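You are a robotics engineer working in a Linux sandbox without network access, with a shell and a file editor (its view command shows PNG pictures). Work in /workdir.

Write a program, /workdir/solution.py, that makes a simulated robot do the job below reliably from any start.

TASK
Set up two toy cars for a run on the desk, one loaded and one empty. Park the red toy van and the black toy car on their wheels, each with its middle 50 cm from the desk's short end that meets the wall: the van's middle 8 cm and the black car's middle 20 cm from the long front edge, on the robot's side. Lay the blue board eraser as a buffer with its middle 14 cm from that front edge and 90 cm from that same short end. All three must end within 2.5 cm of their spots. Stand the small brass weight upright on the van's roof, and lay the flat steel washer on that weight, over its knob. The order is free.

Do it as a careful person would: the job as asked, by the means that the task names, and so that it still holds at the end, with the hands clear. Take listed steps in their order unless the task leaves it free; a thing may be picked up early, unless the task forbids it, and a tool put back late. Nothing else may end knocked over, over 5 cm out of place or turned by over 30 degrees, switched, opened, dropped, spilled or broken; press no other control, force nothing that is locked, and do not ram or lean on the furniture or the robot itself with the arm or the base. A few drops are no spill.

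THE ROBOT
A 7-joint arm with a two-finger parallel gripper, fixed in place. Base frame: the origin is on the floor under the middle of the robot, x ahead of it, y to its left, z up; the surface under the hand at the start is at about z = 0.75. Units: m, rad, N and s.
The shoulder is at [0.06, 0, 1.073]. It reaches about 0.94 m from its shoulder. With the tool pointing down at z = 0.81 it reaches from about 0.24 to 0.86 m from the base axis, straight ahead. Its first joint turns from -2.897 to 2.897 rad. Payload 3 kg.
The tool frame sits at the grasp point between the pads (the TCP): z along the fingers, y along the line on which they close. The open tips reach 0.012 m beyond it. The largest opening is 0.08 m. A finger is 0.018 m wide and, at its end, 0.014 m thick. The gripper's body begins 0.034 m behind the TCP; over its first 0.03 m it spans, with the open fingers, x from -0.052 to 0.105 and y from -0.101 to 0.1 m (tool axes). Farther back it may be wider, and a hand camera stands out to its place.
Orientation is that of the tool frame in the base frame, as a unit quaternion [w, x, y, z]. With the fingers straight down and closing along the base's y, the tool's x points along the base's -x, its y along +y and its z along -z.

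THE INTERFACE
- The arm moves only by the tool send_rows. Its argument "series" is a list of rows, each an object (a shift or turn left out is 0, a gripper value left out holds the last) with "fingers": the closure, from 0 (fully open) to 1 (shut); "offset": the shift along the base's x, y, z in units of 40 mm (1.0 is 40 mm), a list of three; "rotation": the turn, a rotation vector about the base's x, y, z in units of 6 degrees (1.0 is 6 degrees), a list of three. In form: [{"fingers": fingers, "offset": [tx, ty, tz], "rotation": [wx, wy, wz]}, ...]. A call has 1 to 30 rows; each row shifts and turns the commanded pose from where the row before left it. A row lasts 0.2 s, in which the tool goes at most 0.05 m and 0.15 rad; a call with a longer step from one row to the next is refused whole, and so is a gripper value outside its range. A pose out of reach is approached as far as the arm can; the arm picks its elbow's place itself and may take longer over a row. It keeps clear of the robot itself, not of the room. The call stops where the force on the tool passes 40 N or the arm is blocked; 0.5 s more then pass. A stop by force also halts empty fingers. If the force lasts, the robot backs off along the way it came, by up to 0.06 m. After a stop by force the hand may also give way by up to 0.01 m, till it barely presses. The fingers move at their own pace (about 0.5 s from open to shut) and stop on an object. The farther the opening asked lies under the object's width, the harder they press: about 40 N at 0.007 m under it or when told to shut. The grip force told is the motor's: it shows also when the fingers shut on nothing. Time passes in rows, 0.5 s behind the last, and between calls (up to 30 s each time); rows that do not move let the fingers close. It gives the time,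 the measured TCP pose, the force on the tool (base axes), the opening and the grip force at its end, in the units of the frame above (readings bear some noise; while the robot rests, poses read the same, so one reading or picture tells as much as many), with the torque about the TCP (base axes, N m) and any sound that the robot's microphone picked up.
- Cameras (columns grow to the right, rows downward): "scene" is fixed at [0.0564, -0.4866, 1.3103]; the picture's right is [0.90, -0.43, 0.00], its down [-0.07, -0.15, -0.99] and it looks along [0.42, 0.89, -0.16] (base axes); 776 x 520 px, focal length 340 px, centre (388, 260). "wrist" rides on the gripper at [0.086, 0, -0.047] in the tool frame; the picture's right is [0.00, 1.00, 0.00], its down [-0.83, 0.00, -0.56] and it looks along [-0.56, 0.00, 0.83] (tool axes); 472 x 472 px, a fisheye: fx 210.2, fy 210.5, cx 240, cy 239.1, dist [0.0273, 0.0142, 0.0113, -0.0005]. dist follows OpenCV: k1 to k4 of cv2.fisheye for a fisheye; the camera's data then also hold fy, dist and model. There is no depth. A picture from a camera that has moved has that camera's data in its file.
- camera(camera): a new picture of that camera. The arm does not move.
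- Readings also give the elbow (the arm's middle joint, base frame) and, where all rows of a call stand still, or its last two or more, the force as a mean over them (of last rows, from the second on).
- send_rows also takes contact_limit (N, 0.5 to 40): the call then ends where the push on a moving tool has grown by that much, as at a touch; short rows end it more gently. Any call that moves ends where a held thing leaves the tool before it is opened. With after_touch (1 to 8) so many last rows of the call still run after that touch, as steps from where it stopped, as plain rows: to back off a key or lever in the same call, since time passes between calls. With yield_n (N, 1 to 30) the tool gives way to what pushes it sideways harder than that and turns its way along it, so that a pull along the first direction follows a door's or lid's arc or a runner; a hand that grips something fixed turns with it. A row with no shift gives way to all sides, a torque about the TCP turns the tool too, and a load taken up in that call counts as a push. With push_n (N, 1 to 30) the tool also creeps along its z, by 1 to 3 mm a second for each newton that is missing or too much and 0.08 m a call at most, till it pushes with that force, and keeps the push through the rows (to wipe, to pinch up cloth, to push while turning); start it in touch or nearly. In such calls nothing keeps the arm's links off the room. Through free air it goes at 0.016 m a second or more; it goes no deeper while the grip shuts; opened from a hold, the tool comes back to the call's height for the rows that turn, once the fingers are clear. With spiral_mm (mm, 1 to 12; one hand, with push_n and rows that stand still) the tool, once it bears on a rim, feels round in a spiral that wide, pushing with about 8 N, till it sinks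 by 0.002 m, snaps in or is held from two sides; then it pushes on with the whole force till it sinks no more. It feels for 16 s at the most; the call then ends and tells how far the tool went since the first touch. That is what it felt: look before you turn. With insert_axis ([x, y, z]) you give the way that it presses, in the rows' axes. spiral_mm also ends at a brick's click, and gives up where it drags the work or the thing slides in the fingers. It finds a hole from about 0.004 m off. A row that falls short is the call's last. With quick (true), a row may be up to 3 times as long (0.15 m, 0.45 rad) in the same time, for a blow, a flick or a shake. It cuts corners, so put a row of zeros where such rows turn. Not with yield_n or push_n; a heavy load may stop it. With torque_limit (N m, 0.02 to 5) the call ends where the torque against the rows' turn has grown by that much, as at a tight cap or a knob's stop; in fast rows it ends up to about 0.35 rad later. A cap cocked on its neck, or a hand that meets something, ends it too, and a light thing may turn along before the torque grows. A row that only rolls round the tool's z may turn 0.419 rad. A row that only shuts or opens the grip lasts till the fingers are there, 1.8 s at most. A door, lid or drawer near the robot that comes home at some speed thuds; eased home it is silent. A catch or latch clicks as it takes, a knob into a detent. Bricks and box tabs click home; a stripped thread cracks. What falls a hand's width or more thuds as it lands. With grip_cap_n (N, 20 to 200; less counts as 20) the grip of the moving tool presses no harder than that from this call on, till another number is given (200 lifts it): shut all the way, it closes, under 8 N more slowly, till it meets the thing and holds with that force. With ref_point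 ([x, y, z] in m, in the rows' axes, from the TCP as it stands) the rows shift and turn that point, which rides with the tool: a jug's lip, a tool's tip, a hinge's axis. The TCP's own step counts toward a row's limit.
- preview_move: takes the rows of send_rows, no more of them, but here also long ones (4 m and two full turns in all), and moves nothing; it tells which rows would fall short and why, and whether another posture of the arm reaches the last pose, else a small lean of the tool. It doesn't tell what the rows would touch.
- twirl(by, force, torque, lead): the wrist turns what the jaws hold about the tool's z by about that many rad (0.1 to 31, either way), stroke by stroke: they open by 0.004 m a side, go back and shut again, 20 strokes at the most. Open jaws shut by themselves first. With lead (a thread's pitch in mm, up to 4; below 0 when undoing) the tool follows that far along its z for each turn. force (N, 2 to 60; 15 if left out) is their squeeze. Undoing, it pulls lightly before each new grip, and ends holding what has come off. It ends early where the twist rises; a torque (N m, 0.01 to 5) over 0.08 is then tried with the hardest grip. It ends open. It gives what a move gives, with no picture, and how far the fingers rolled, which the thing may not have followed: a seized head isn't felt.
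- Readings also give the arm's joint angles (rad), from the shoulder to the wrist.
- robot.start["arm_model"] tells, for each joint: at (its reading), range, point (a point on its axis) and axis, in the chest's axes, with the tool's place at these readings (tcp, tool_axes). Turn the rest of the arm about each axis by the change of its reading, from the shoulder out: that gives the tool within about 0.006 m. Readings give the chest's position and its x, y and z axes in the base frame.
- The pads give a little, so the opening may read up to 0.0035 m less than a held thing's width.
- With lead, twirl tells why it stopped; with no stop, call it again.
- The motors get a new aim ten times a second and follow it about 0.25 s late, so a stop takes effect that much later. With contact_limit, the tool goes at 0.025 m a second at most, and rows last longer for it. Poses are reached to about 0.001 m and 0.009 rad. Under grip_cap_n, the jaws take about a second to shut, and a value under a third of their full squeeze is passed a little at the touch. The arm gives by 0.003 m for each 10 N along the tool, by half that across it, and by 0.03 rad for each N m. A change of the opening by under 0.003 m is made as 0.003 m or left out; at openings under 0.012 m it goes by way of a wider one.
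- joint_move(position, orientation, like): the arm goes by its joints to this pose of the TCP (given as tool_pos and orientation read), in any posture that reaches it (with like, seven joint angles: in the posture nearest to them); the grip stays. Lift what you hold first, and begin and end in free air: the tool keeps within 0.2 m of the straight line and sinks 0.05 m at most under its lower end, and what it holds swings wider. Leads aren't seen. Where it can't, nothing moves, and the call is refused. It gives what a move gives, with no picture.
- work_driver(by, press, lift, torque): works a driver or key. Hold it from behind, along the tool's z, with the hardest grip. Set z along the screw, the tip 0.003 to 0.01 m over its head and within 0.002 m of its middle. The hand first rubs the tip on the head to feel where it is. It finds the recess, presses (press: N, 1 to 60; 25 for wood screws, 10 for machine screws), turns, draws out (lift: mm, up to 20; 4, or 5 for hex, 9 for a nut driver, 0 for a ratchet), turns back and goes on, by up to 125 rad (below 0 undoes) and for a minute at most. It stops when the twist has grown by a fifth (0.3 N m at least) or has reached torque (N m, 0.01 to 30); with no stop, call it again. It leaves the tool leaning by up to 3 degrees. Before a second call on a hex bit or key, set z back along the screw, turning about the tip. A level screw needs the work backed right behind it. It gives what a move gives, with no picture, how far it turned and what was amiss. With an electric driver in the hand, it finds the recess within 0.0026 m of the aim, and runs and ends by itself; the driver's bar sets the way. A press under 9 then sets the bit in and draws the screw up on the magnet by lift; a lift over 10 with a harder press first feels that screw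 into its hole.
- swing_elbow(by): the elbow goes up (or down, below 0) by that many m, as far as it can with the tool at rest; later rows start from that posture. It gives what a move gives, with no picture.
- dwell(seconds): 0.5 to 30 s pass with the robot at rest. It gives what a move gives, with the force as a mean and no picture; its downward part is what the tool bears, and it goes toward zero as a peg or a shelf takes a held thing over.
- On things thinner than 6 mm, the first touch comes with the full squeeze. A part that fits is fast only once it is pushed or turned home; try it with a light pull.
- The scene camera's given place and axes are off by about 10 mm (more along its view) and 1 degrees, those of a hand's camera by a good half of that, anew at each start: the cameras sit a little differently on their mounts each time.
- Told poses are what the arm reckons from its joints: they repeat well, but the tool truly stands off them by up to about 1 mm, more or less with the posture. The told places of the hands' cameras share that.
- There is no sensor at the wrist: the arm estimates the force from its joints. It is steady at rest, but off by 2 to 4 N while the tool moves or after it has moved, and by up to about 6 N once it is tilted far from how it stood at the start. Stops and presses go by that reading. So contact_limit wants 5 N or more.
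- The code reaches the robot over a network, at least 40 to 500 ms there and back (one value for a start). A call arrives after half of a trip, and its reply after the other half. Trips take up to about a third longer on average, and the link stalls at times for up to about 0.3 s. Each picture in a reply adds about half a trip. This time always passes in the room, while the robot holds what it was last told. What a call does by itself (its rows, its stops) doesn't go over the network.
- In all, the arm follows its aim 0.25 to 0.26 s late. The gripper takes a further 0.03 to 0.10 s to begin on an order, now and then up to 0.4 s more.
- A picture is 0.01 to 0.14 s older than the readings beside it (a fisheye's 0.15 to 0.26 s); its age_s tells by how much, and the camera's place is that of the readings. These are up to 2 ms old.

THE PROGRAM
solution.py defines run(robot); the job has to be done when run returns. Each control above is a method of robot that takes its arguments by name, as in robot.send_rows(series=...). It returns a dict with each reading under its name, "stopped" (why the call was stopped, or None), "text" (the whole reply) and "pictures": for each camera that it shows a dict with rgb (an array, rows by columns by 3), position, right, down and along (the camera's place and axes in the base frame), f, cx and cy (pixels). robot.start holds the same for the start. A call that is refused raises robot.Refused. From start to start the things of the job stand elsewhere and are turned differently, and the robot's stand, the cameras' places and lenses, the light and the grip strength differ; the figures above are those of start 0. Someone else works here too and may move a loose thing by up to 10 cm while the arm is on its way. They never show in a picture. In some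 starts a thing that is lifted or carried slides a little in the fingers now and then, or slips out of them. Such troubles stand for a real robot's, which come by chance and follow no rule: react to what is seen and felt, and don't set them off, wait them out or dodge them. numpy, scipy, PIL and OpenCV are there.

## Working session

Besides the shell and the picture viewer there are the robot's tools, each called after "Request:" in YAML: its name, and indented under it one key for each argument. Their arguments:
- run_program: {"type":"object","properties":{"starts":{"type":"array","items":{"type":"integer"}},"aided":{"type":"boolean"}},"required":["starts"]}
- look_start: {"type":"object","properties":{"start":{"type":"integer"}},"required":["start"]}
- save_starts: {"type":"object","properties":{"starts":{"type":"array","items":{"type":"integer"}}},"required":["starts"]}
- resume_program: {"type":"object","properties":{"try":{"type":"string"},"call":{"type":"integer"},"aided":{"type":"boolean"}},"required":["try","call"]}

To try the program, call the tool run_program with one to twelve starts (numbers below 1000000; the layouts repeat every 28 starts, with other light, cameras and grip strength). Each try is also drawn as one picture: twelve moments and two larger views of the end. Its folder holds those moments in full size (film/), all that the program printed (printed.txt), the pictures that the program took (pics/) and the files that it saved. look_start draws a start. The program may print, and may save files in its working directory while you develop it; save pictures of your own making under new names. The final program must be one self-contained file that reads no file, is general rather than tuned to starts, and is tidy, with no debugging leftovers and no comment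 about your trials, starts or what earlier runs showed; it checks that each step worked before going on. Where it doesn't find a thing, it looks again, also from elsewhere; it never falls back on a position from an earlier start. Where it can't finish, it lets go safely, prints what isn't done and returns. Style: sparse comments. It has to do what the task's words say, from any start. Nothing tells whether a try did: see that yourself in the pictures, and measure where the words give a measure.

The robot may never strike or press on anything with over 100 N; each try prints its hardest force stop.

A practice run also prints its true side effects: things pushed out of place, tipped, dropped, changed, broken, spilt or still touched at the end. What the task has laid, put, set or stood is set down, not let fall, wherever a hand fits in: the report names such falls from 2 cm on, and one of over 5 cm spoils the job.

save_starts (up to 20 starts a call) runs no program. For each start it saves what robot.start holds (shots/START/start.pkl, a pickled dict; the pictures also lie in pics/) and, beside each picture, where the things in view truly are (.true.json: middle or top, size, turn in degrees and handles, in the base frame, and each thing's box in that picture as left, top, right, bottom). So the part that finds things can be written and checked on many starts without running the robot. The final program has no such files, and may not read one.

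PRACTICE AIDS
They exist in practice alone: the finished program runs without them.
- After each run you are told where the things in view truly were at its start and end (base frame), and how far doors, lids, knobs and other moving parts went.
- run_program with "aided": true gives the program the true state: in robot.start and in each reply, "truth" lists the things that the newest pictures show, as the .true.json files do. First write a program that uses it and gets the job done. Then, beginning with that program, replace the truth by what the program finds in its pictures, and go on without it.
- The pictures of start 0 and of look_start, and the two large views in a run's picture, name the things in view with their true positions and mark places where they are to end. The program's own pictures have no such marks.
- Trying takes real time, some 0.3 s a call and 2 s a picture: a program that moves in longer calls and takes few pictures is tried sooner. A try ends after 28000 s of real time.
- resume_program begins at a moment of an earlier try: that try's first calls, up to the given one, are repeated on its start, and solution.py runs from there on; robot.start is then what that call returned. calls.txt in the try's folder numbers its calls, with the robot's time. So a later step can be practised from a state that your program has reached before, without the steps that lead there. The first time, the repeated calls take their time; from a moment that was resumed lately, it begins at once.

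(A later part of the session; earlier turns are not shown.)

Request:
run_program:
  starts: [60091,23,60033,50124]
  aided: true

```text
start 60091: the program ran to its end; ended at 1058 s after 608 calls; force stops 2, the hardest at 57 N; side effects: none; picture: runs/048_start60091/film.png
truly, at the start (base frame, m): red toy van middle [0.556, 0.085, 0.764], turned 45.0 degrees; oak desk middle [0.752, 0.278, 0.375], turned 45.0 degrees; black toy car middle [0.792, 0.247, 0.762], turned -17.0 degrees; board eraser middle [0.512, 0.163, 0.764], turned 45.0 degrees; twenty gram weight middle [0.481, 0.085, 0.758], turned -55.0 degrees; washer middle [0.663, -0.049, 0.751], turned 169.0 degrees; microphone mute key middle [0.54, 0.405, 0.925], slid to -0.0 (shut 0.0, open 0.002); microphone head middle [0.54, 0.405, 0.87], turned to -0.0 degrees (shut 0.0, open 35.0); desk microphone middle [0.54, 0.405, 0.8], turned 45.0 degrees; blue toy car middle [0.649, 0.314, 0.762], turned -56.0 degrees; portable drive middle [0.706, 0.229, 0.761], turned 124.0 degrees
truly, at the end (base frame, m): red toy van middle [0.518, 0.039, 0.764], turned -6.0 degrees; oak desk middle [0.752, 0.278, 0.375], turned 45.0 degrees; black toy car middle [0.792, 0.247, 0.762], turned -17.0 degrees; board eraser middle [0.563, 0.108, 0.764], turned 46.0 degrees; twenty gram weight middle [0.481, 0.085, 0.758], turned -55.0 degrees; washer middle [0.663, -0.049, 0.751], turned 169.0 degrees; red van front left wheel middle [0.542, 0.046, 0.756], turned to -386.0 degrees (shut 0.0, open 360.0); portable drive middle [0.706, 0.229, 0.761], turned 124.0 degrees; blue car front right wheel middle [0.654, 0.289, 0.756], turned to 2.1 degrees (shut 0.0, open 360.0); blue toy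 car middle [0.649, 0.314, 0.762], turned -56.0 degrees; blue car rear right wheel middle [0.628, 0.327, 0.756], turned to 2.1 degrees (shut 0.0, open 360.0); microphone head middle [0.54, 0.405, 0.87], turned to -0.0 degrees (shut 0.0, open 35.0); desk microphone middle [0.54, 0.405, 0.8], turned 45.0 degrees; top right desk drawer middle [0.472, 0.338, 0.614], slid to 0.0 (shut 0.0, open 0.4); white bottle cap middle [0.654, 0.442, 0.76], turned 45.0 degrees; soft measuring tape middle [0.811, -0.168, 0.757], its own corners [[0.785, -0.189, 0.751], [1.014, -0.372, 0.75], [1.026, -0.362, 0.75], [0.785, -0.189, 0.767]], 57% lying open
truly, parts that move: microphone mute key slides from 0 (shut) to 2 (open) mm: -0 at the start, -0 to -0 on the way, -0 at the end; microphone head turns from 0 (shut) to 35 (open) degrees: -0 at the start, -0 to -0 on the way, -0 at the end; top right desk drawer slides from 0 (shut) to 400 (open) mm: 0 at the start, 0 to 0 on the way, 0 at the end; red van front left wheel turns from 0 (shut) to 360 (open) degrees: 0 at the start, -390.7 to 0 on the way, -386 at the end; red van rear left wheel turns from 0 (shut) to 360 (open) degrees: 0 at the start, -509.5 to 0 on the way, -416.7 at the end; blue car front right wheel turns from 0 (shut) to 360 (open) degrees: 2.1 at the start, 2.1 to 2.1 on the way, 2.1 at the end; blue car rear right wheel turns from 0 (shut) to 360 (open) degrees: 2.1 at the start, 2.1 to 2.1 on the way, 2.1 at the end
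{'A': [57], 'B': [], 'C': []}

start 23: the program ran to its end; ended at 1065 s after 608 calls; force stops 3, the hardest at 40 N; side effects: none; picture: runs/048_start23/film.png
truly, at the start (base frame, m): red toy van middle [0.578, 0.172, 0.764], turned 45.0 degrees; oak desk middle [0.752, 0.349, 0.375], turned 45.0 degrees; black toy car middle [0.792, 0.318, 0.762], turned -17.0 degrees; board eraser middle [0.448, 0.317, 0.764], turned 45.0 degrees; twenty gram weight middle [0.566, 0.292, 0.758], turned 119.0 degrees; washer middle [0.544, 0.058, 0.751], turned 118.0 degrees; portable drive middle [0.707, 0.3, 0.761], turned 124.0 degrees; blue toy car middle [0.649, 0.384, 0.762], turned -56.0 degrees; microphone mute key middle [0.54, 0.476, 0.925], slid to -0.0 (shut 0.0, open 0.002); microphone head middle [0.54, 0.476, 0.87], turned to -0.0 degrees (shut 0.0, open 35.0); soft measuring tape middle [0.811, -0.097, 0.757], its own corners [[0.785, -0.118, 0.751], [1.014, -0.302, 0.75], [1.026, -0.292, 0.75], [0.785, -0.118, 0.767]], 57% lying open; desk microphone middle [0.54, 0.476, 0.8], turned 45.0 degrees
truly, at the end (base frame, m): red toy van middle [0.578, 0.172, 0.764], turned 45.0 degrees; oak desk middle [0.752, 0.349, 0.375], turned 45.0 degrees; black toy car middle [0.792, 0.318, 0.762], turned -17.0 degrees; board eraser middle [0.485, 0.372, 0.764], turned 35.0 degrees; twenty gram weight middle [0.566, 0.292, 0.758], turned 119.0 degrees; microphone head middle [0.54, 0.476, 0.87], turned to -0.0 degrees (shut 0.0, open 35.0); desk microphone middle [0.54, 0.476, 0.8], turned 45.0 degrees; microphone mute key middle [0.54, 0.476, 0.925], slid to -0.0 (shut 0.0, open 0.002); blue car rear right wheel middle [0.628,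 0.397, 0.756], turned to 2.1 degrees (shut 0.0, open 360.0); blue toy car middle [0.649, 0.384, 0.762], turned -56.0 degrees; red van front left wheel middle [0.587, 0.195, 0.756], turned to 0.0 degrees (shut 0.0, open 360.0); top right desk drawer middle [0.472, 0.408, 0.614], slid to 0.0 (shut 0.0, open 0.4); white bottle cap middle [0.654, 0.513, 0.76], turned 45.0 degrees; red van rear left wheel middle [0.555, 0.163, 0.756], turned to 0.0 degrees (shut 0.0, open 360.0); kit leaflet middle [0.443, 0.598, 0.751], its own corners [[0.453, 0.508, 0.75], [0.531, 0.578, 0.751], [0.432, 0.688, 0.75], [0.354, 0.618, 0.75]], 100% lying open; portable drive middle [0.707, 0.3, 0.761], turned 124.0 degrees
truly, parts that move: microphone mute key slides from 0 (shut) to 2 (open) mm: -0 at the start, -0 to -0 on the way, -0 at the end; microphone head turns from 0 (shut) to 35 (open) degrees: -0 at the start, -0 to -0 on the way, -0 at the end; top right desk drawer slides from 0 (shut) to 400 (open) mm: 0 at the start, 0 to 0 on the way, 0 at the end; red van rear left wheel turns from 0 (shut) to 360 (open) degrees: 0 at the start, 0 to 0 on the way, 0 at the end; red van front left wheel turns from 0 (shut) to 360 (open) degrees: 0 at the start, 0 to 0 on the way, 0 at the end; blue car rear right wheel turns from 0 (shut) to 360 (open) degrees: 2.1 at the start, 2.1 to 2.1 on the way, 2.1 at the end; blue car front right wheel turns from 0 (shut) to 360 (open) degrees: 2.1 at the start, 2.1 to 2.1 on the way, 2.1 at the end
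{'A': [40, 40, 40], 'B': [], 'C': []}

start 60033: the program ran to its end; ended at 1000 s after 608 calls; force stops 5, the hardest at 92 N; side effects: none; picture: runs/048_start60033/film.png
truly, at the start (base frame, m): red toy van middle [0.559, 0.163, 0.764], turned 45.0 degrees; oak desk middle [0.787, 0.384, 0.375], turned 45.0 degrees; black toy car middle [0.827, 0.353, 0.762], turned -17.0 degrees; board eraser middle [0.39, 0.348, 0.764], turned 45.0 degrees; twenty gram weight middle [0.585, 0.378, 0.758], turned -83.0 degrees; washer middle [0.58, 0.106, 0.751], turned -51.0 degrees; microphone mute key middle [0.575, 0.511, 0.925], slid to -0.0 (shut 0.0, open 0.002); microphone head middle [0.575, 0.511, 0.87], turned to -0.0 degrees (shut 0.0, open 35.0); desk microphone middle [0.575, 0.511, 0.8], turned 45.0 degrees; kit leaflet middle [0.478, 0.633, 0.751], its own corners [[0.489, 0.543, 0.75], [0.567, 0.614, 0.751], [0.468, 0.724, 0.75], [0.39, 0.653, 0.75]], 100% lying open; top right desk drawer middle [0.508, 0.444, 0.614], slid to 0.0 (shut 0.0, open 0.4)
truly, at the end (base frame, m): red toy van middle [0.559, 0.163, 0.764], turned 45.0 degrees; oak desk middle [0.787, 0.384, 0.375], turned 45.0 degrees; black toy car middle [0.827, 0.353, 0.762], turned -17.0 degrees; board eraser middle [0.393, 0.355, 0.764], turned 42.0 degrees; twenty gram weight middle [0.585, 0.378, 0.758], turned -83.0 degrees; washer middle [0.58, 0.106, 0.751], turned -51.0 degrees; microphone head middle [0.575, 0.511, 0.87], turned to -0.0 degrees (shut 0.0, open 35.0); desk microphone middle [0.575, 0.511, 0.8], turned 45.0 degrees; red van front left wheel middle [0.568, 0.186, 0.756], turned to 0.0 degrees (shut 0.0, open 360.0); microphone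 mute key middle [0.575, 0.511, 0.925], slid to -0.0 (shut 0.0, open 0.002); red van rear left wheel middle [0.536, 0.154, 0.756], turned to 0.0 degrees (shut 0.0, open 360.0); top right desk drawer middle [0.508, 0.444, 0.614], slid to 0.0 (shut 0.0, open 0.4); blue car rear right wheel middle [0.664, 0.433, 0.756], turned to 2.1 degrees (shut 0.0, open 360.0); kit leaflet middle [0.478, 0.633, 0.751], its own corners [[0.489, 0.543, 0.75], [0.567, 0.614, 0.751], [0.468, 0.724, 0.75], [0.39, 0.653, 0.75]], 100% lying open; blue toy car middle [0.685, 0.42, 0.762], turned -56.0 degrees; portable drive middle [0.742, 0.335, 0.761], turned 124.0 degrees
truly, parts that move: microphone mute key slides from 0 (shut) to 2 (open) mm: -0 at the start, -0 to -0 on the way, -0 at the end; microphone head turns from 0 (shut) to 35 (open) degrees: -0 at the start, -0 to -0 on the way, -0 at the end; top right desk drawer slides from 0 (shut) to 400 (open) mm: 0 at the start, 0 to 0 on the way, 0 at the end; red van front left wheel turns from 0 (shut) to 360 (open) degrees: 0 at the start, 0 to 0 on the way, 0 at the end; red van rear left wheel turns from 0 (shut) to 360 (open) degrees: 0 at the start, 0 to 0 on the way, 0 at the end; blue car rear right wheel turns from 0 (shut) to 360 (open) degrees: 2.1 at the start, 2.1 to 2.1 on the way, 2.1 at the end; blue car front right wheel turns from 0 (shut) to 360 (open) degrees: 2.1 at the start, 2.1 to 2.1 on the way, 2.1 at the end
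{'A': [68, 71, 92, 41, 55], 'B': [], 'C': []}

start 50124: the program ran to its end; ended at 1193 s after 608 calls; force stops 0; side effects: none; picture: runs/048_start50124/film.png
truly, at the start (base frame, m): red toy van middle [0.629, 0.224, 0.764], turned 45.0 degrees; oak desk middle [0.752, 0.349, 0.375], turned 45.0 degrees; black toy car middle [0.792, 0.318, 0.762], turned -17.0 degrees; board eraser middle [0.521, 0.325, 0.764], turned 45.0 degrees; twenty gram weight middle [0.407, 0.301, 0.758], turned -59.0 degrees; washer middle [0.607, 0.016, 0.751], turned 22.0 degrees; soft measuring tape middle [0.811, -0.097, 0.757], its own corners [[0.785, -0.118, 0.751], [1.014, -0.302, 0.75], [1.026, -0.292, 0.75], [0.785, -0.118, 0.767]], 57% lying open
truly, at the end (base frame, m): red toy van middle [0.608, 0.143, 0.764], turned 12.0 degrees; oak desk middle [0.752, 0.349, 0.375], turned 45.0 degrees; black toy car middle [0.792, 0.318, 0.762], turned -17.0 degrees; board eraser middle [0.607, 0.205, 0.764], turned 28.0 degrees; twenty gram weight middle [0.407, 0.301, 0.758], turned -59.0 degrees; washer middle [0.607, 0.016, 0.751], turned 22.0 degrees; portable drive middle [0.706, 0.3, 0.761], turned 124.0 degrees; blue toy car middle [0.649, 0.384, 0.762], turned -56.0 degrees; blue car rear right wheel middle [0.628, 0.397, 0.756], turned to 2.1 degrees (shut 0.0, open 360.0); microphone head middle [0.54, 0.476, 0.87], turned to -0.0 degrees (shut 0.0, open 35.0); microphone mute key middle [0.54, 0.476, 0.925], slid to -0.0 (shut 0.0, open 0.002); desk microphone middle [0.54, 0.476, 0.8], turned 45.0 degrees; white bottle cap middle [0.654, 0.513, 0.76], turned 45.0 degrees; clear wrapper middle [0.908, 0.364, 0.75], its own corners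 [[0.93, 0.317, 0.75], [0.959, 0.369, 0.75], [0.885, 0.411, 0.75], [0.856, 0.359, 0.75]], 100% lying open; soft measuring tape middle [0.811, -0.097, 0.757], its own corners [[0.785, -0.118, 0.751], [1.014, -0.302, 0.75], [1.026, -0.292, 0.75], [0.785, -0.118, 0.767]], 57% lying open; thread bobbin middle [0.8, 0.517, 0.759], turned 45.0 degrees
truly, parts that move: microphone mute key slides from 0 (shut) to 2 (open) mm: -0 at the start, -0 to -0 on the way, -0 at the end; microphone head turns from 0 (shut) to 35 (open) degrees: -0 at the start, -0 to -0 on the way, -0 at the end; top right desk drawer slides from 0 (shut) to 400 (open) mm: 0 at the start, 0 to 0 on the way, 0 at the end; blue car rear right wheel turns from 0 (shut) to 360 (open) degrees: 2.1 at the start, 2.1 to 2.1 on the way, 2.1 at the end; red van rear left wheel turns from 0 (shut) to 360 (open) degrees: 0 at the start, -713.9 to 66.2 on the way, -713.9 at the end; blue car front right wheel turns from 0 (shut) to 360 (open) degrees: 2.1 at the start, 2.1 to 2.1 on the way, 2.1 at the end; red van front left wheel turns from 0 (shut) to 360 (open) degrees: 0 at the start, -700.8 to 70.8 on the way, -700.8 at the end
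{'A': [], 'B': [], 'C': []}
```

```bash
cd /workdir; cp good_043.py solution.py; for r in runs/048_*; do echo == $r; grep "stopped\|left the" $r/out.txt | cut -c1-200; done; python - <<'E'
import glob,re,numpy as np
for k in 'ABC':
    rows=[]
    for f in glob.glob('/workdir/runs/048_*/out.txt'):
        for l in open(f):
            m=re.match(r'(\d+) (\w) z([\d.]+) w ([\d.]+) ([\d.]+) \[(.*?)\] .*-> ([\d.]+) ([\d.]+) up([-\d.]+) \(([\d.]+), (\d+)\)',l)
            if m and m[2]==k: rows.append([float(m[3]),float(m[4])*1000,float(m[5]),float(m[6].split(',')[2]),float(m[7])*1000,float(m[8]),float(m[9]),(float(m[10])-.764)*1000,float(m[11])])
    a=np.array(rows); np.set_printoptions(suppress=True,precision=1,linewidth=150)
    print(k,len(a),'cols z w F fz w2 F2 up eraser_up tilt'); print(np.percentile(a,[0,5,50,95,100],axis=0)); print('not lifted',(a[:,7]<10).sum())
E
sed -n 1,9p runs/048_start60091/out.txt; awk 'NR>1{d=$2-p; if (d<1.25) print $1, d} {p=$2}' runs/048_start60091/calls.txt | head -20
```

```text
== runs/048_start23
0 B z5.6 w 0.0401 5.5 [0.7, 1.6, -0.5] stopped in row 3: the held thing left the tool; the commanded pose is now the measured one -> 0.0401 5.0 up19.0 (0.783, 0) 
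2 B z5.1 w 0.0403 5.3 [-0.4, 1.6, 0.2] stopped in row 3: the held thing left the tool; the commanded pose is now the measured one -> 0.0403 5.0 up18.9 (0.783, 0) 
3 B z4.7 w 0.0403 5.5 [1.2, 0.6, 0.2] stopped in row 3: the held thing left the tool; the commanded pose is now the measured one -> 0.0401 5.5 up19.4 (0.783, 0) 
6 A z5.6 w 0.0355 16.1 [0.5, 1.1, 0.9] None -> 0.0346 18.1 up1.0 (0.764, 0) stopped in row 2: the force on the tool passed its limit at 40 N (the 
8 B z5.1 w 0.0403 4.9 [-0.6, 0.5, -0.8] stopped in row 3: the held thing left the tool; the commanded pose is now the measured one -> 0.0403 5.3 up19.1 (0.783, 0) 
9 B z5.0 w 0.0395 0.0 [-1.1, 0.8, -0.6] stopped in row 3: the held thing left the tool; the commanded pose is now the measured one -> 0.0409 3.8 up19.1 (0.783, 0) 
10 B z4.9 w 0.0403 4.8 [-0.9, 1.9, -0.8] stopped in row 3: the held thing left the tool; the commanded pose is now the measured one -> 0.0403 5.2 up19.2 (0.783, 0) 
11 B z4.6 w 0.0397 0.2 [-1.4, 1.3, 0.2] stopped in row 3: the held thing left the tool; the commanded pose is now the measured one -> 0.0409 3.9 up19.0 (0.783, 0) 
13 B z5.1 w 0.0401 5.7 [-0.6, 1.4, 0.2] stopped in row 3: the held thing left the tool; the commanded pose is now the measured one -> 0.0401 6.0 up18.9 (0.783, 0) 
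14 B z5.7 w 0.0395 0.1 [-0.2, 1.4, -0.1] stopped in row 3: the held thing left the tool; the commanded pose is now the measured one -> 0.0409 4.8 up18.9 (0.783, 0) 
18 B z4.9 w 0.0397 0.0 [-0.9, 0.7, -0.6] stopped in row 3: the held thing left the tool; the commanded pose is now the measured one -> 0.0409 4.0 up18.7 (0.783, 0) 
19 B z5.9 w 0.0397 0.0 [0.0, 0.1, 0.0] stopped in row 3: the held thing left the tool; the commanded pose is now the measured one -> 0.0409 4.6 up19.5 (0.784, 0) 
20 B z5.5 w 0.0401 5.1 [0.4, 1.0, 0.1] stopped in row 3: the held thing left the tool; the commanded pose is now the measured one -> 0.0401 5.8 up19.1 (0.783, 0) 
21 B z5.4 w 0.0401 5.9 [0.3, 2.8, 1.2] stopped in row 3: the held thing left the tool; the commanded pose is now the measured one -> 0.0401 5.8 up18.9 (0.783, 0) 
22 B z5.1 w 0.0395 0.0 [0.3, 0.6, 0.5] stopped in row 3: the held thing left the tool; the commanded pose is now the measured one -> 0.0409 4.2 up19.1 (0.783, 0) 
25 B z5.6 w 0.0403 5.1 [-0.3, 0.7, -0.6] stopped in row 3: the held thing left the tool; the commanded pose is now the measured one -> 0.0401 5.0 up19.3 (0.783, 0) 
26 B z5.3 w 0.0395 0.0 [-0.1, 2.7, 0.7] stopped in row 3: the held thing left the tool; the commanded pose is now the measured one -> 0.0407 4.5 up19.4 (0.783, 0) 
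28 A z5.4 w 0.0355 16.8 [-0.1, 0.9, -0.6] None -> 0.0346 17.7 up1.2 (0.764, 0) stopped in row 2: the force on the tool passed its limit at 40 N (the 
29 B z5.7 w 0.0397 0.1 [-0.2, 2.2, 0.0] stopped in row 3: the held thing left the tool; the commanded pose is now the measured one -> 0.0409 4.4 up18.9 (0.783, 0) 
30 B z4.6 w 0.0397 0.2 [0.2, 2.3, 0.5] stopped in row 3: the held thing left the tool; the commanded pose is now the measured one -> 0.0409 4.3 up19.4 (0.783, 0) 
32 B z5.1 w 0.0401 5.1 [-0.8, 1.4, 0.5] stopped in row 3: the held thing left the tool; the commanded pose is now the measured one -> 0.0401 5.3 up19.0 (0.783, 0) 
33 B z5.4 w 0.0403 5.4 [1.3, 2.7, -0.4] stopped in row 3: the held thing left the tool; the commanded pose is now the measured one -> 0.0403 5.1 up18.9 (0.783, 0) 
36 B z4.7 w 0.0397 0.0 [1.0, 2.2, -1.2] stopped in row 3: the held thing left the tool; the commanded pose is now the measured one -> 0.0409 3.7 up19.6 (0.784, 0) 
37 B z4.6 w 0.0401 5.6 [0.8, 3.2, -0.9] stopped in row 3: the held thing left the tool; the commanded pose is now the measured one -> 0.0401 5.2 up19.2 (0.783, 0) 
38 A z5.3 w 0.0353 17.1 [-0.3, 1.2, 0.5] None -> 0.0346 17.6 up1.3 (0.764, 0) stopped in row 2: the force on the tool passed its limit at 40 N (the 
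== runs/048_start50124
19 B z5.4 w 0.0402 4.3 [0.8, -1.0, 2.4] stopped in row 3: the held thing left the tool; the commanded pose is now the measured one -> 0.0402 4.7 up19.3 (0.783, 0) 
25 B z4.8 w 0.0402 4.6 [-0.8, -0.5, 4.1] stopped in row 3: the held thing left the tool; the commanded pose is now the measured one -> 0.0402 4.5 up19.1 (0.783, 0) 
== runs/048_start60033
1 B z5.5 w 0.04 5.1 [2.0, -0.4, -0.8] stopped in row 3: the held thing left the tool; the commanded pose is now the measured one -> 0.04 4.8 up19.3 (0.783, 0) 
2 B z4.2 w 0.0398 5.0 [-0.3, -0.8, -1.4] stopped in row 3: the held thing left the tool; the commanded pose is now the measured one -> 0.0398 4.7 up19.4 (0.783, 0) 
3 B z5.2 w 0.0398 5.0 [1.7, -1.2, -0.2] stopped in row 3: the held thing left the tool; the commanded pose is now the measured one -> 0.0398 5.1 up19.2 (0.783, 0) 
7 B z5.3 w 0.0398 4.7 [0.1, -1.2, -1.8] stopped in row 2: the held thing left the tool; the commanded pose is now the measured one -> 0.0398 5.1 up18.8 (0.783, 0) 
10 A z5.3 w 0.035 17.8 [0.5, 0.3, -0.9] None -> 0.0338 19.9 up1.4 (0.764, 0) stopped in row 2: the force on the tool passed its limit at 68 N (the 
12 A z5.8 w 0.0359 15.0 [1.6, -0.4, -0.6] None -> 0.034 20.5 up0.7 (0.764, 0) stopped in row 2: the force on the tool passed its limit at 71 N (the 
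13 A z5.7 w 0.0359 14.3 [0.3, 0.5, -0.9] None -> 0.034 18.2 up2.0 (0.765, 0) stopped in row 2: the force on the tool passed its limit at 92 N (the 
13 B z5.6 w 0.0398 5.0 [-0.1, 0.0, -1.4] stopped in row 3: the held thing left the tool; the commanded pose is now the measured one -> 0.0398 5.2 up18.7 (0.783, 0) 
15 A z5.5 w 0.0352 18.1 [2.0, -0.3, -1.1] None -> 0.0338 19.3 up1.0 (0.764, 0) stopped in row 2: the force on the tool passed its limit at 41 N (the 
18 B z4.8 w 0.0398 5.0 [0.5, 1.1, -0.2] stopped in row 3: the held thing left the tool; the commanded pose is now the measured one -> 0.0398 5.1 up19.6 (0.783, 0) 
20 B z5.4 w 0.0398 5.2 [1.3, 1.1, -2.3] stopped in row 3: the held thing left the tool; the commanded pose is now the measured one -> 0.0398 5.1 up19.1 (0.783, 0) 
23 A z5.4 w 0.0352 15.8 [0.2, -0.7, -1.5] None -> 0.0338 17.7 up1.1 (0.764, 0) stopped in row 2: the force on the tool passed its limit at 55 N (the 
24 B z5.0 w 0.0398 4.8 [0.1, -0.2, -0.4] stopped in row 3: the held thing left the tool; the commanded pose is now the measured one -> 0.0398 5.1 up18.9 (0.783, 0) 
26 B z5.5 w 0.0398 4.9 [-0.5, 0.4, -0.6] stopped in row 2: the held thing left the tool; the commanded pose is now the measured one -> 0.0398 5.4 up19.0 (0.783, 0) 
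27 B z5.1 w 0.0398 4.7 [-0.7, 0.4, -1.5] stopped in row 3: the held thing left the tool; the commanded pose is now the measured one -> 0.0398 4.9 up19.3 (0.783, 0) 
33 B z5.7 w 0.0403 0.0 [-0.6, 0.3, 0.2] stopped in row 3: the held thing left the tool; the commanded pose is now the measured one -> 0.0407 3.1 up18.9 (0.777, 0) 
38 B z5.4 w 0.0398 4.9 [0.6, -0.4, -2.7] stopped in row 3: the held thing left the tool; the commanded pose is now the measured one -> 0.0398 5.1 up18.7 (0.783, 0) 
== runs/048_start60091
0 B z5.5 w 0.0398 4.2 [-0.2, -0.1, -1.2] stopped in row 3: the held thing left the tool; the commanded pose is now the measured one -> 0.0398 4.8 up18.5 (0.783, 0) 
1 B z5.3 w 0.0398 4.0 [-0.4, -0.6, -0.1] stopped in row 3: the held thing left the tool; the commanded pose is now the measured one -> 0.0398 4.7 up19.0 (0.783, 0) 
2 B z4.4 w 0.0398 4.1 [-0.3, 0.2, -2.0] stopped in row 3: the held thing left the tool; the commanded pose is now the measured one -> 0.0398 4.6 up19.3 (0.783, 0) 
3 B z4.5 w 0.0402 4.3 [-1.6, 0.2, -0.1] stopped in row 3: the held thing left the tool; the commanded pose is now the measured one -> 0.0402 4.3 up19.1 (0.783, 0) 
4 B z4.9 w 0.0398 4.3 [-0.7, 0.6, -0.8] stopped in row 3: the held thing left the tool; the commanded pose is now the measured one -> 0.0398 5.0 up18.8 (0.783, 0) 
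6 B z4.5 w 0.0398 4.6 [-0.6, 0.0, -0.4] stopped in row 3: the held thing left the tool; the commanded pose is now the measured one -> 0.0398 4.4 up19.3 (0.783, 0) 
7 B z5.0 w 0.0398 4.3 [0.3, 0.4, -2.7] stopped in row 3: the held thing left the tool; the commanded pose is now the measured one -> 0.0398 4.6 up18.9 (0.783, 0) 
9 B z5.2 w 0.0398 3.9 [-0.9, 0.0, -0.7] stopped in row 3: the held thing left the tool; the commanded pose is now the measured one -> 0.0398 4.5 up18.8 (0.783, 0) 
10 B z4.9 w 0.0402 4.5 [0.0, 0.0, -1.3] stopped in row 3: the held thing left the tool; the commanded pose is now the measured one -> 0.0402 4.1 up18.8 (0.783, 0) 
11 B z4.9 w 0.0394 0.0 [-0.8, 0.9, -1.7] stopped in row 3: the held thing left the tool; the commanded pose is now the measured one -> 0.0406 3.4 up18.6 (0.783, 0) 
12 B z5.1 w 0.0398 4.2 [-0.5, 0.3, -0.2] stopped in row 3: the held thing left the tool; the commanded pose is now the measured one -> 0.0398 4.6 up18.9 (0.783, 0) 
13 B z6.0 w 0.0398 4.3 [-0.6, 1.1, -0.7] stopped in row 3: the held thing left the tool; the commanded pose is now the measured one -> 0.0398 4.5 up18.5 (0.783, 0) 
17 B z4.8 w 0.0402 4.0 [-0.3, 0.2, 0.0] stopped in row 3: the held thing left the tool; the commanded pose is now the measured one -> 0.0402 4.7 up18.8 (0.783, 0) 
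20 B z5.8 w 0.0402 4.7 [0.2, 1.1, -1.0] stopped in row 3: the held thing left the tool; the commanded pose is now the measured one -> 0.0402 4.2 up19.1 (0.783, 0) 
21 B z5.2 w 0.0398 4.2 [-0.5, 0.0, -0.5] stopped in row 3: the held thing left the tool; the commanded pose is now the measured one -> 0.0398 4.4 up18.5 (0.783, 0) 
22 B z5.1 w 0.0398 4.9 [-0.5, 2.3, -2.3] stopped in row 3: the held thing left the tool; the commanded pose is now the measured one -> 0.0398 4.4 up18.7 (0.783, 0) 
23 B z4.9 w 0.0398 4.5 [-1.0, 1.0, -1.0] stopped in row 3: the held thing left the tool; the commanded pose is now the measured one -> 0.0398 4.5 up18.8 (0.783, 0) 
24 A z5.4 w 0.0343 17.4 [-1.9, 0.2, -0.7] None -> 0.0331 19.1 up1.7 (0.764, 0) stopped in row 2: the force on the tool passed its limit at 57 N (the 
24 B z5.3 w 0.0394 4.2 [-1.7, 0.4, -1.4] stopped in row 2: the held thing left the tool; the commanded pose is now the measured one -> 0.0398 4.6 up18.8 (0.783, 0) 
26 B z5.7 w 0.0398 4.6 [-0.1, 0.5, -1.4] stopped in row 3: the held thing left the tool; the commanded pose is now the measured one -> 0.0398 4.8 up19.3 (0.783, 0) 
27 B z5.3 w 0.0398 4.3 [-0.6, 1.1, -2.4] stopped in row 3: the held thing left the tool; the commanded pose is now the measured one -> 0.0398 4.3 up19.3 (0.783, 0) 
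28 B z4.8 w 0.0398 3.9 [-0.4, 0.9, -0.6] stopped in row 3: the held thing left the tool; the commanded pose is now the measured one -> 0.0398 5.2 up19.1 (0.783, 0) 
29 B z4.9 w 0.0402 4.4 [-0.5, 0.6, -1.6] stopped in row 3: the held thing left the tool; the commanded pose is now the measured one -> 0.0402 4.5 up19.0 (0.783, 0) 
31 B z6.1 w 0.0402 4.4 [-1.5, 0.0, -1.2] stopped in row 3: the held thing left the tool; the commanded pose is now the measured one -> 0.0402 4.6 up19.0 (0.783, 0) 
33 B z5.7 w 0.0398 4.2 [-1.4, 0.0, -0.4] stopped in row 3: the held thing left the tool; the commanded pose is now the measured one -> 0.0398 4.5 up18.5 (0.783, 0) 
34 B z5.9 w 0.0398 5.0 [-1.1, 0.8, 0.3] stopped in row 3: the held thing left the tool; the commanded pose is now the measured one -> 0.0398 4.4 up18.6 (0.783, 0) 
35 A z6.3 w 0.0445 0.2 [-1.3, 0.4, -0.4] stopped in row 1: the force on the tool passed its limit at 40 N (the readings are from after the stop); the commanded pose is now the measured one -> 0.0449 0
35 B z4.4 w 0.0402 4.8 [-1.3, -0.6, -1.9] stopped in row 3: the held thing left the tool; the commanded pose is now the measured one -> 0.0402 4.1 up19.0 (0.783, 0) 
36 B z4.4 w 0.0402 4.2 [-0.8, 0.1, -0.9] stopped in row 3: the held thing left the tool; the commanded pose is now the measured one -> 0.0402 4.0 up19.0 (0.783, 0) 
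37 B z5.3 w 0.0402 4.8 [-0.9, 0.4, -0.6] stopped in row 3: the held thing left the tool; the commanded pose is now the measured one -> 0.0402 4.3 up18.6 (0.783, 0) 
39 B z5.1 w 0.0398 4.3 [-0.7, -0.2, -1.1] stopped in row 3: the held thing left the tool; the commanded pose is now the measured one -> 0.0398 4.6 up19.4 (0.783, 0) 
A 160 cols z w F fz w2 F2 up eraser_up tilt
[[ 3.7 33.5  0.2 -2.9 33.1  0.9  0.7  0.   0. ]
 [ 4.3 34.3 15.4 -1.8 33.1 16.9  2.   1.   0. ]
 [ 5.2 35.2 17.1  0.  34.6 17.7 19.  19.   0. ]
 [ 5.9 35.9 19.   3.8 35.2 19.6 19.6 20.   1. ]
 [ 6.9 44.5 20.8  8.2 44.9 20.7 19.8 20.   1. ]]
not lifted 9
B 160 cols z w F fz w2 F2 up eraser_up tilt
[[ 4.  39.4  0.  -3.6 39.8  2.8 18.1 13.   0. ]
 [ 4.4 39.7  0.1 -1.9 39.8  3.4 18.4 19.   0. ]
 [ 5.2 40.3  4.2 -0.2 40.4  4.4 19.  19.   0. ]
 [ 5.9 40.8  5.4  3.7 40.9  5.3 19.6 20.   1. ]
 [ 6.2 41.3  5.9  5.5 41.3  6.  19.9 20.   1. ]]
not lifted 0
C 160 cols z w F fz w2 F2 up eraser_up tilt
[[12.4 33.1 13.1 -3.6 32.8 16.6 17.8 12.   0. ]
 [12.7 33.1 15.8 -2.2 32.8 17.2 18.2 18.   0. ]
 [13.4 34.  17.7 -0.6 33.4 17.9 18.8 19.   0. ]
 [14.1 35.  20.5  2.7 34.2 19.6 19.4 19.   0. ]
 [14.3 35.2 21.3  8.7 34.2 20.  19.8 20.   1. ]]
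not lifted 0
0 A z5.3 w 0.0343 17.6 [-0.8, 0.3, 0.8] None -> 0.0331 18.8 up19.1 (0.782, 0) 
0 B z5.5 w 0.0398 4.2 [-0.2, -0.1, -1.2] stopped in row 3: the held thing left the tool; the commanded pose is now the measured one -> 0.0398 4.8 up18.5 (0.783, 0) 
0 C z13.9 w 0.0331 17.3 [0.1, -0.1, -2.3] None -> 0.0331 17.4 up19.1 (0.783, 0) 
1 A z5.5 w 0.0347 19.4 [-0.8, 2.0, -1.6] None -> 0.0335 19.6 up18.9 (0.782, 0) 
1 B z5.3 w 0.0398 4.0 [-0.4, -0.6, -0.1] stopped in row 3: the held thing left the tool; the commanded pose is now the measured one -> 0.0398 4.7 up19.0 (0.783, 0) 
1 C z14.3 w 0.0331 18.5 [-0.4, 1.0, 1.5] None -> 0.0331 17.4 up18.0 (0.782, 0) 
2 A z4.8 w 0.0343 17.0 [0.2, 0.8, -1.3] None -> 0.0343 17.4 up19.8 (0.784, 0) 
2 B z4.4 w 0.0398 4.1 [-0.3, 0.2, -2.0] stopped in row 3: the held thing left the tool; the commanded pose is now the measured one -> 0.0398 4.6 up19.3 (0.783, 0) 
2 C z14.0 w 0.0343 19.7 [-0.4, 0.8, -0.6] None -> 0.0328 19.4 up18.4 (0.783, 0) 
2 0.3
4 0.2
5 1.2
6 0.2
13 1.1
18 1.1
28 1.1
43 1.1
58 1.1
73 1.1
88 1.1
93 1.1
103 1.2
113 1.1
118 1.1
123 1.1
128 1.1
133 1.2
138 1.1
148 1.1
```

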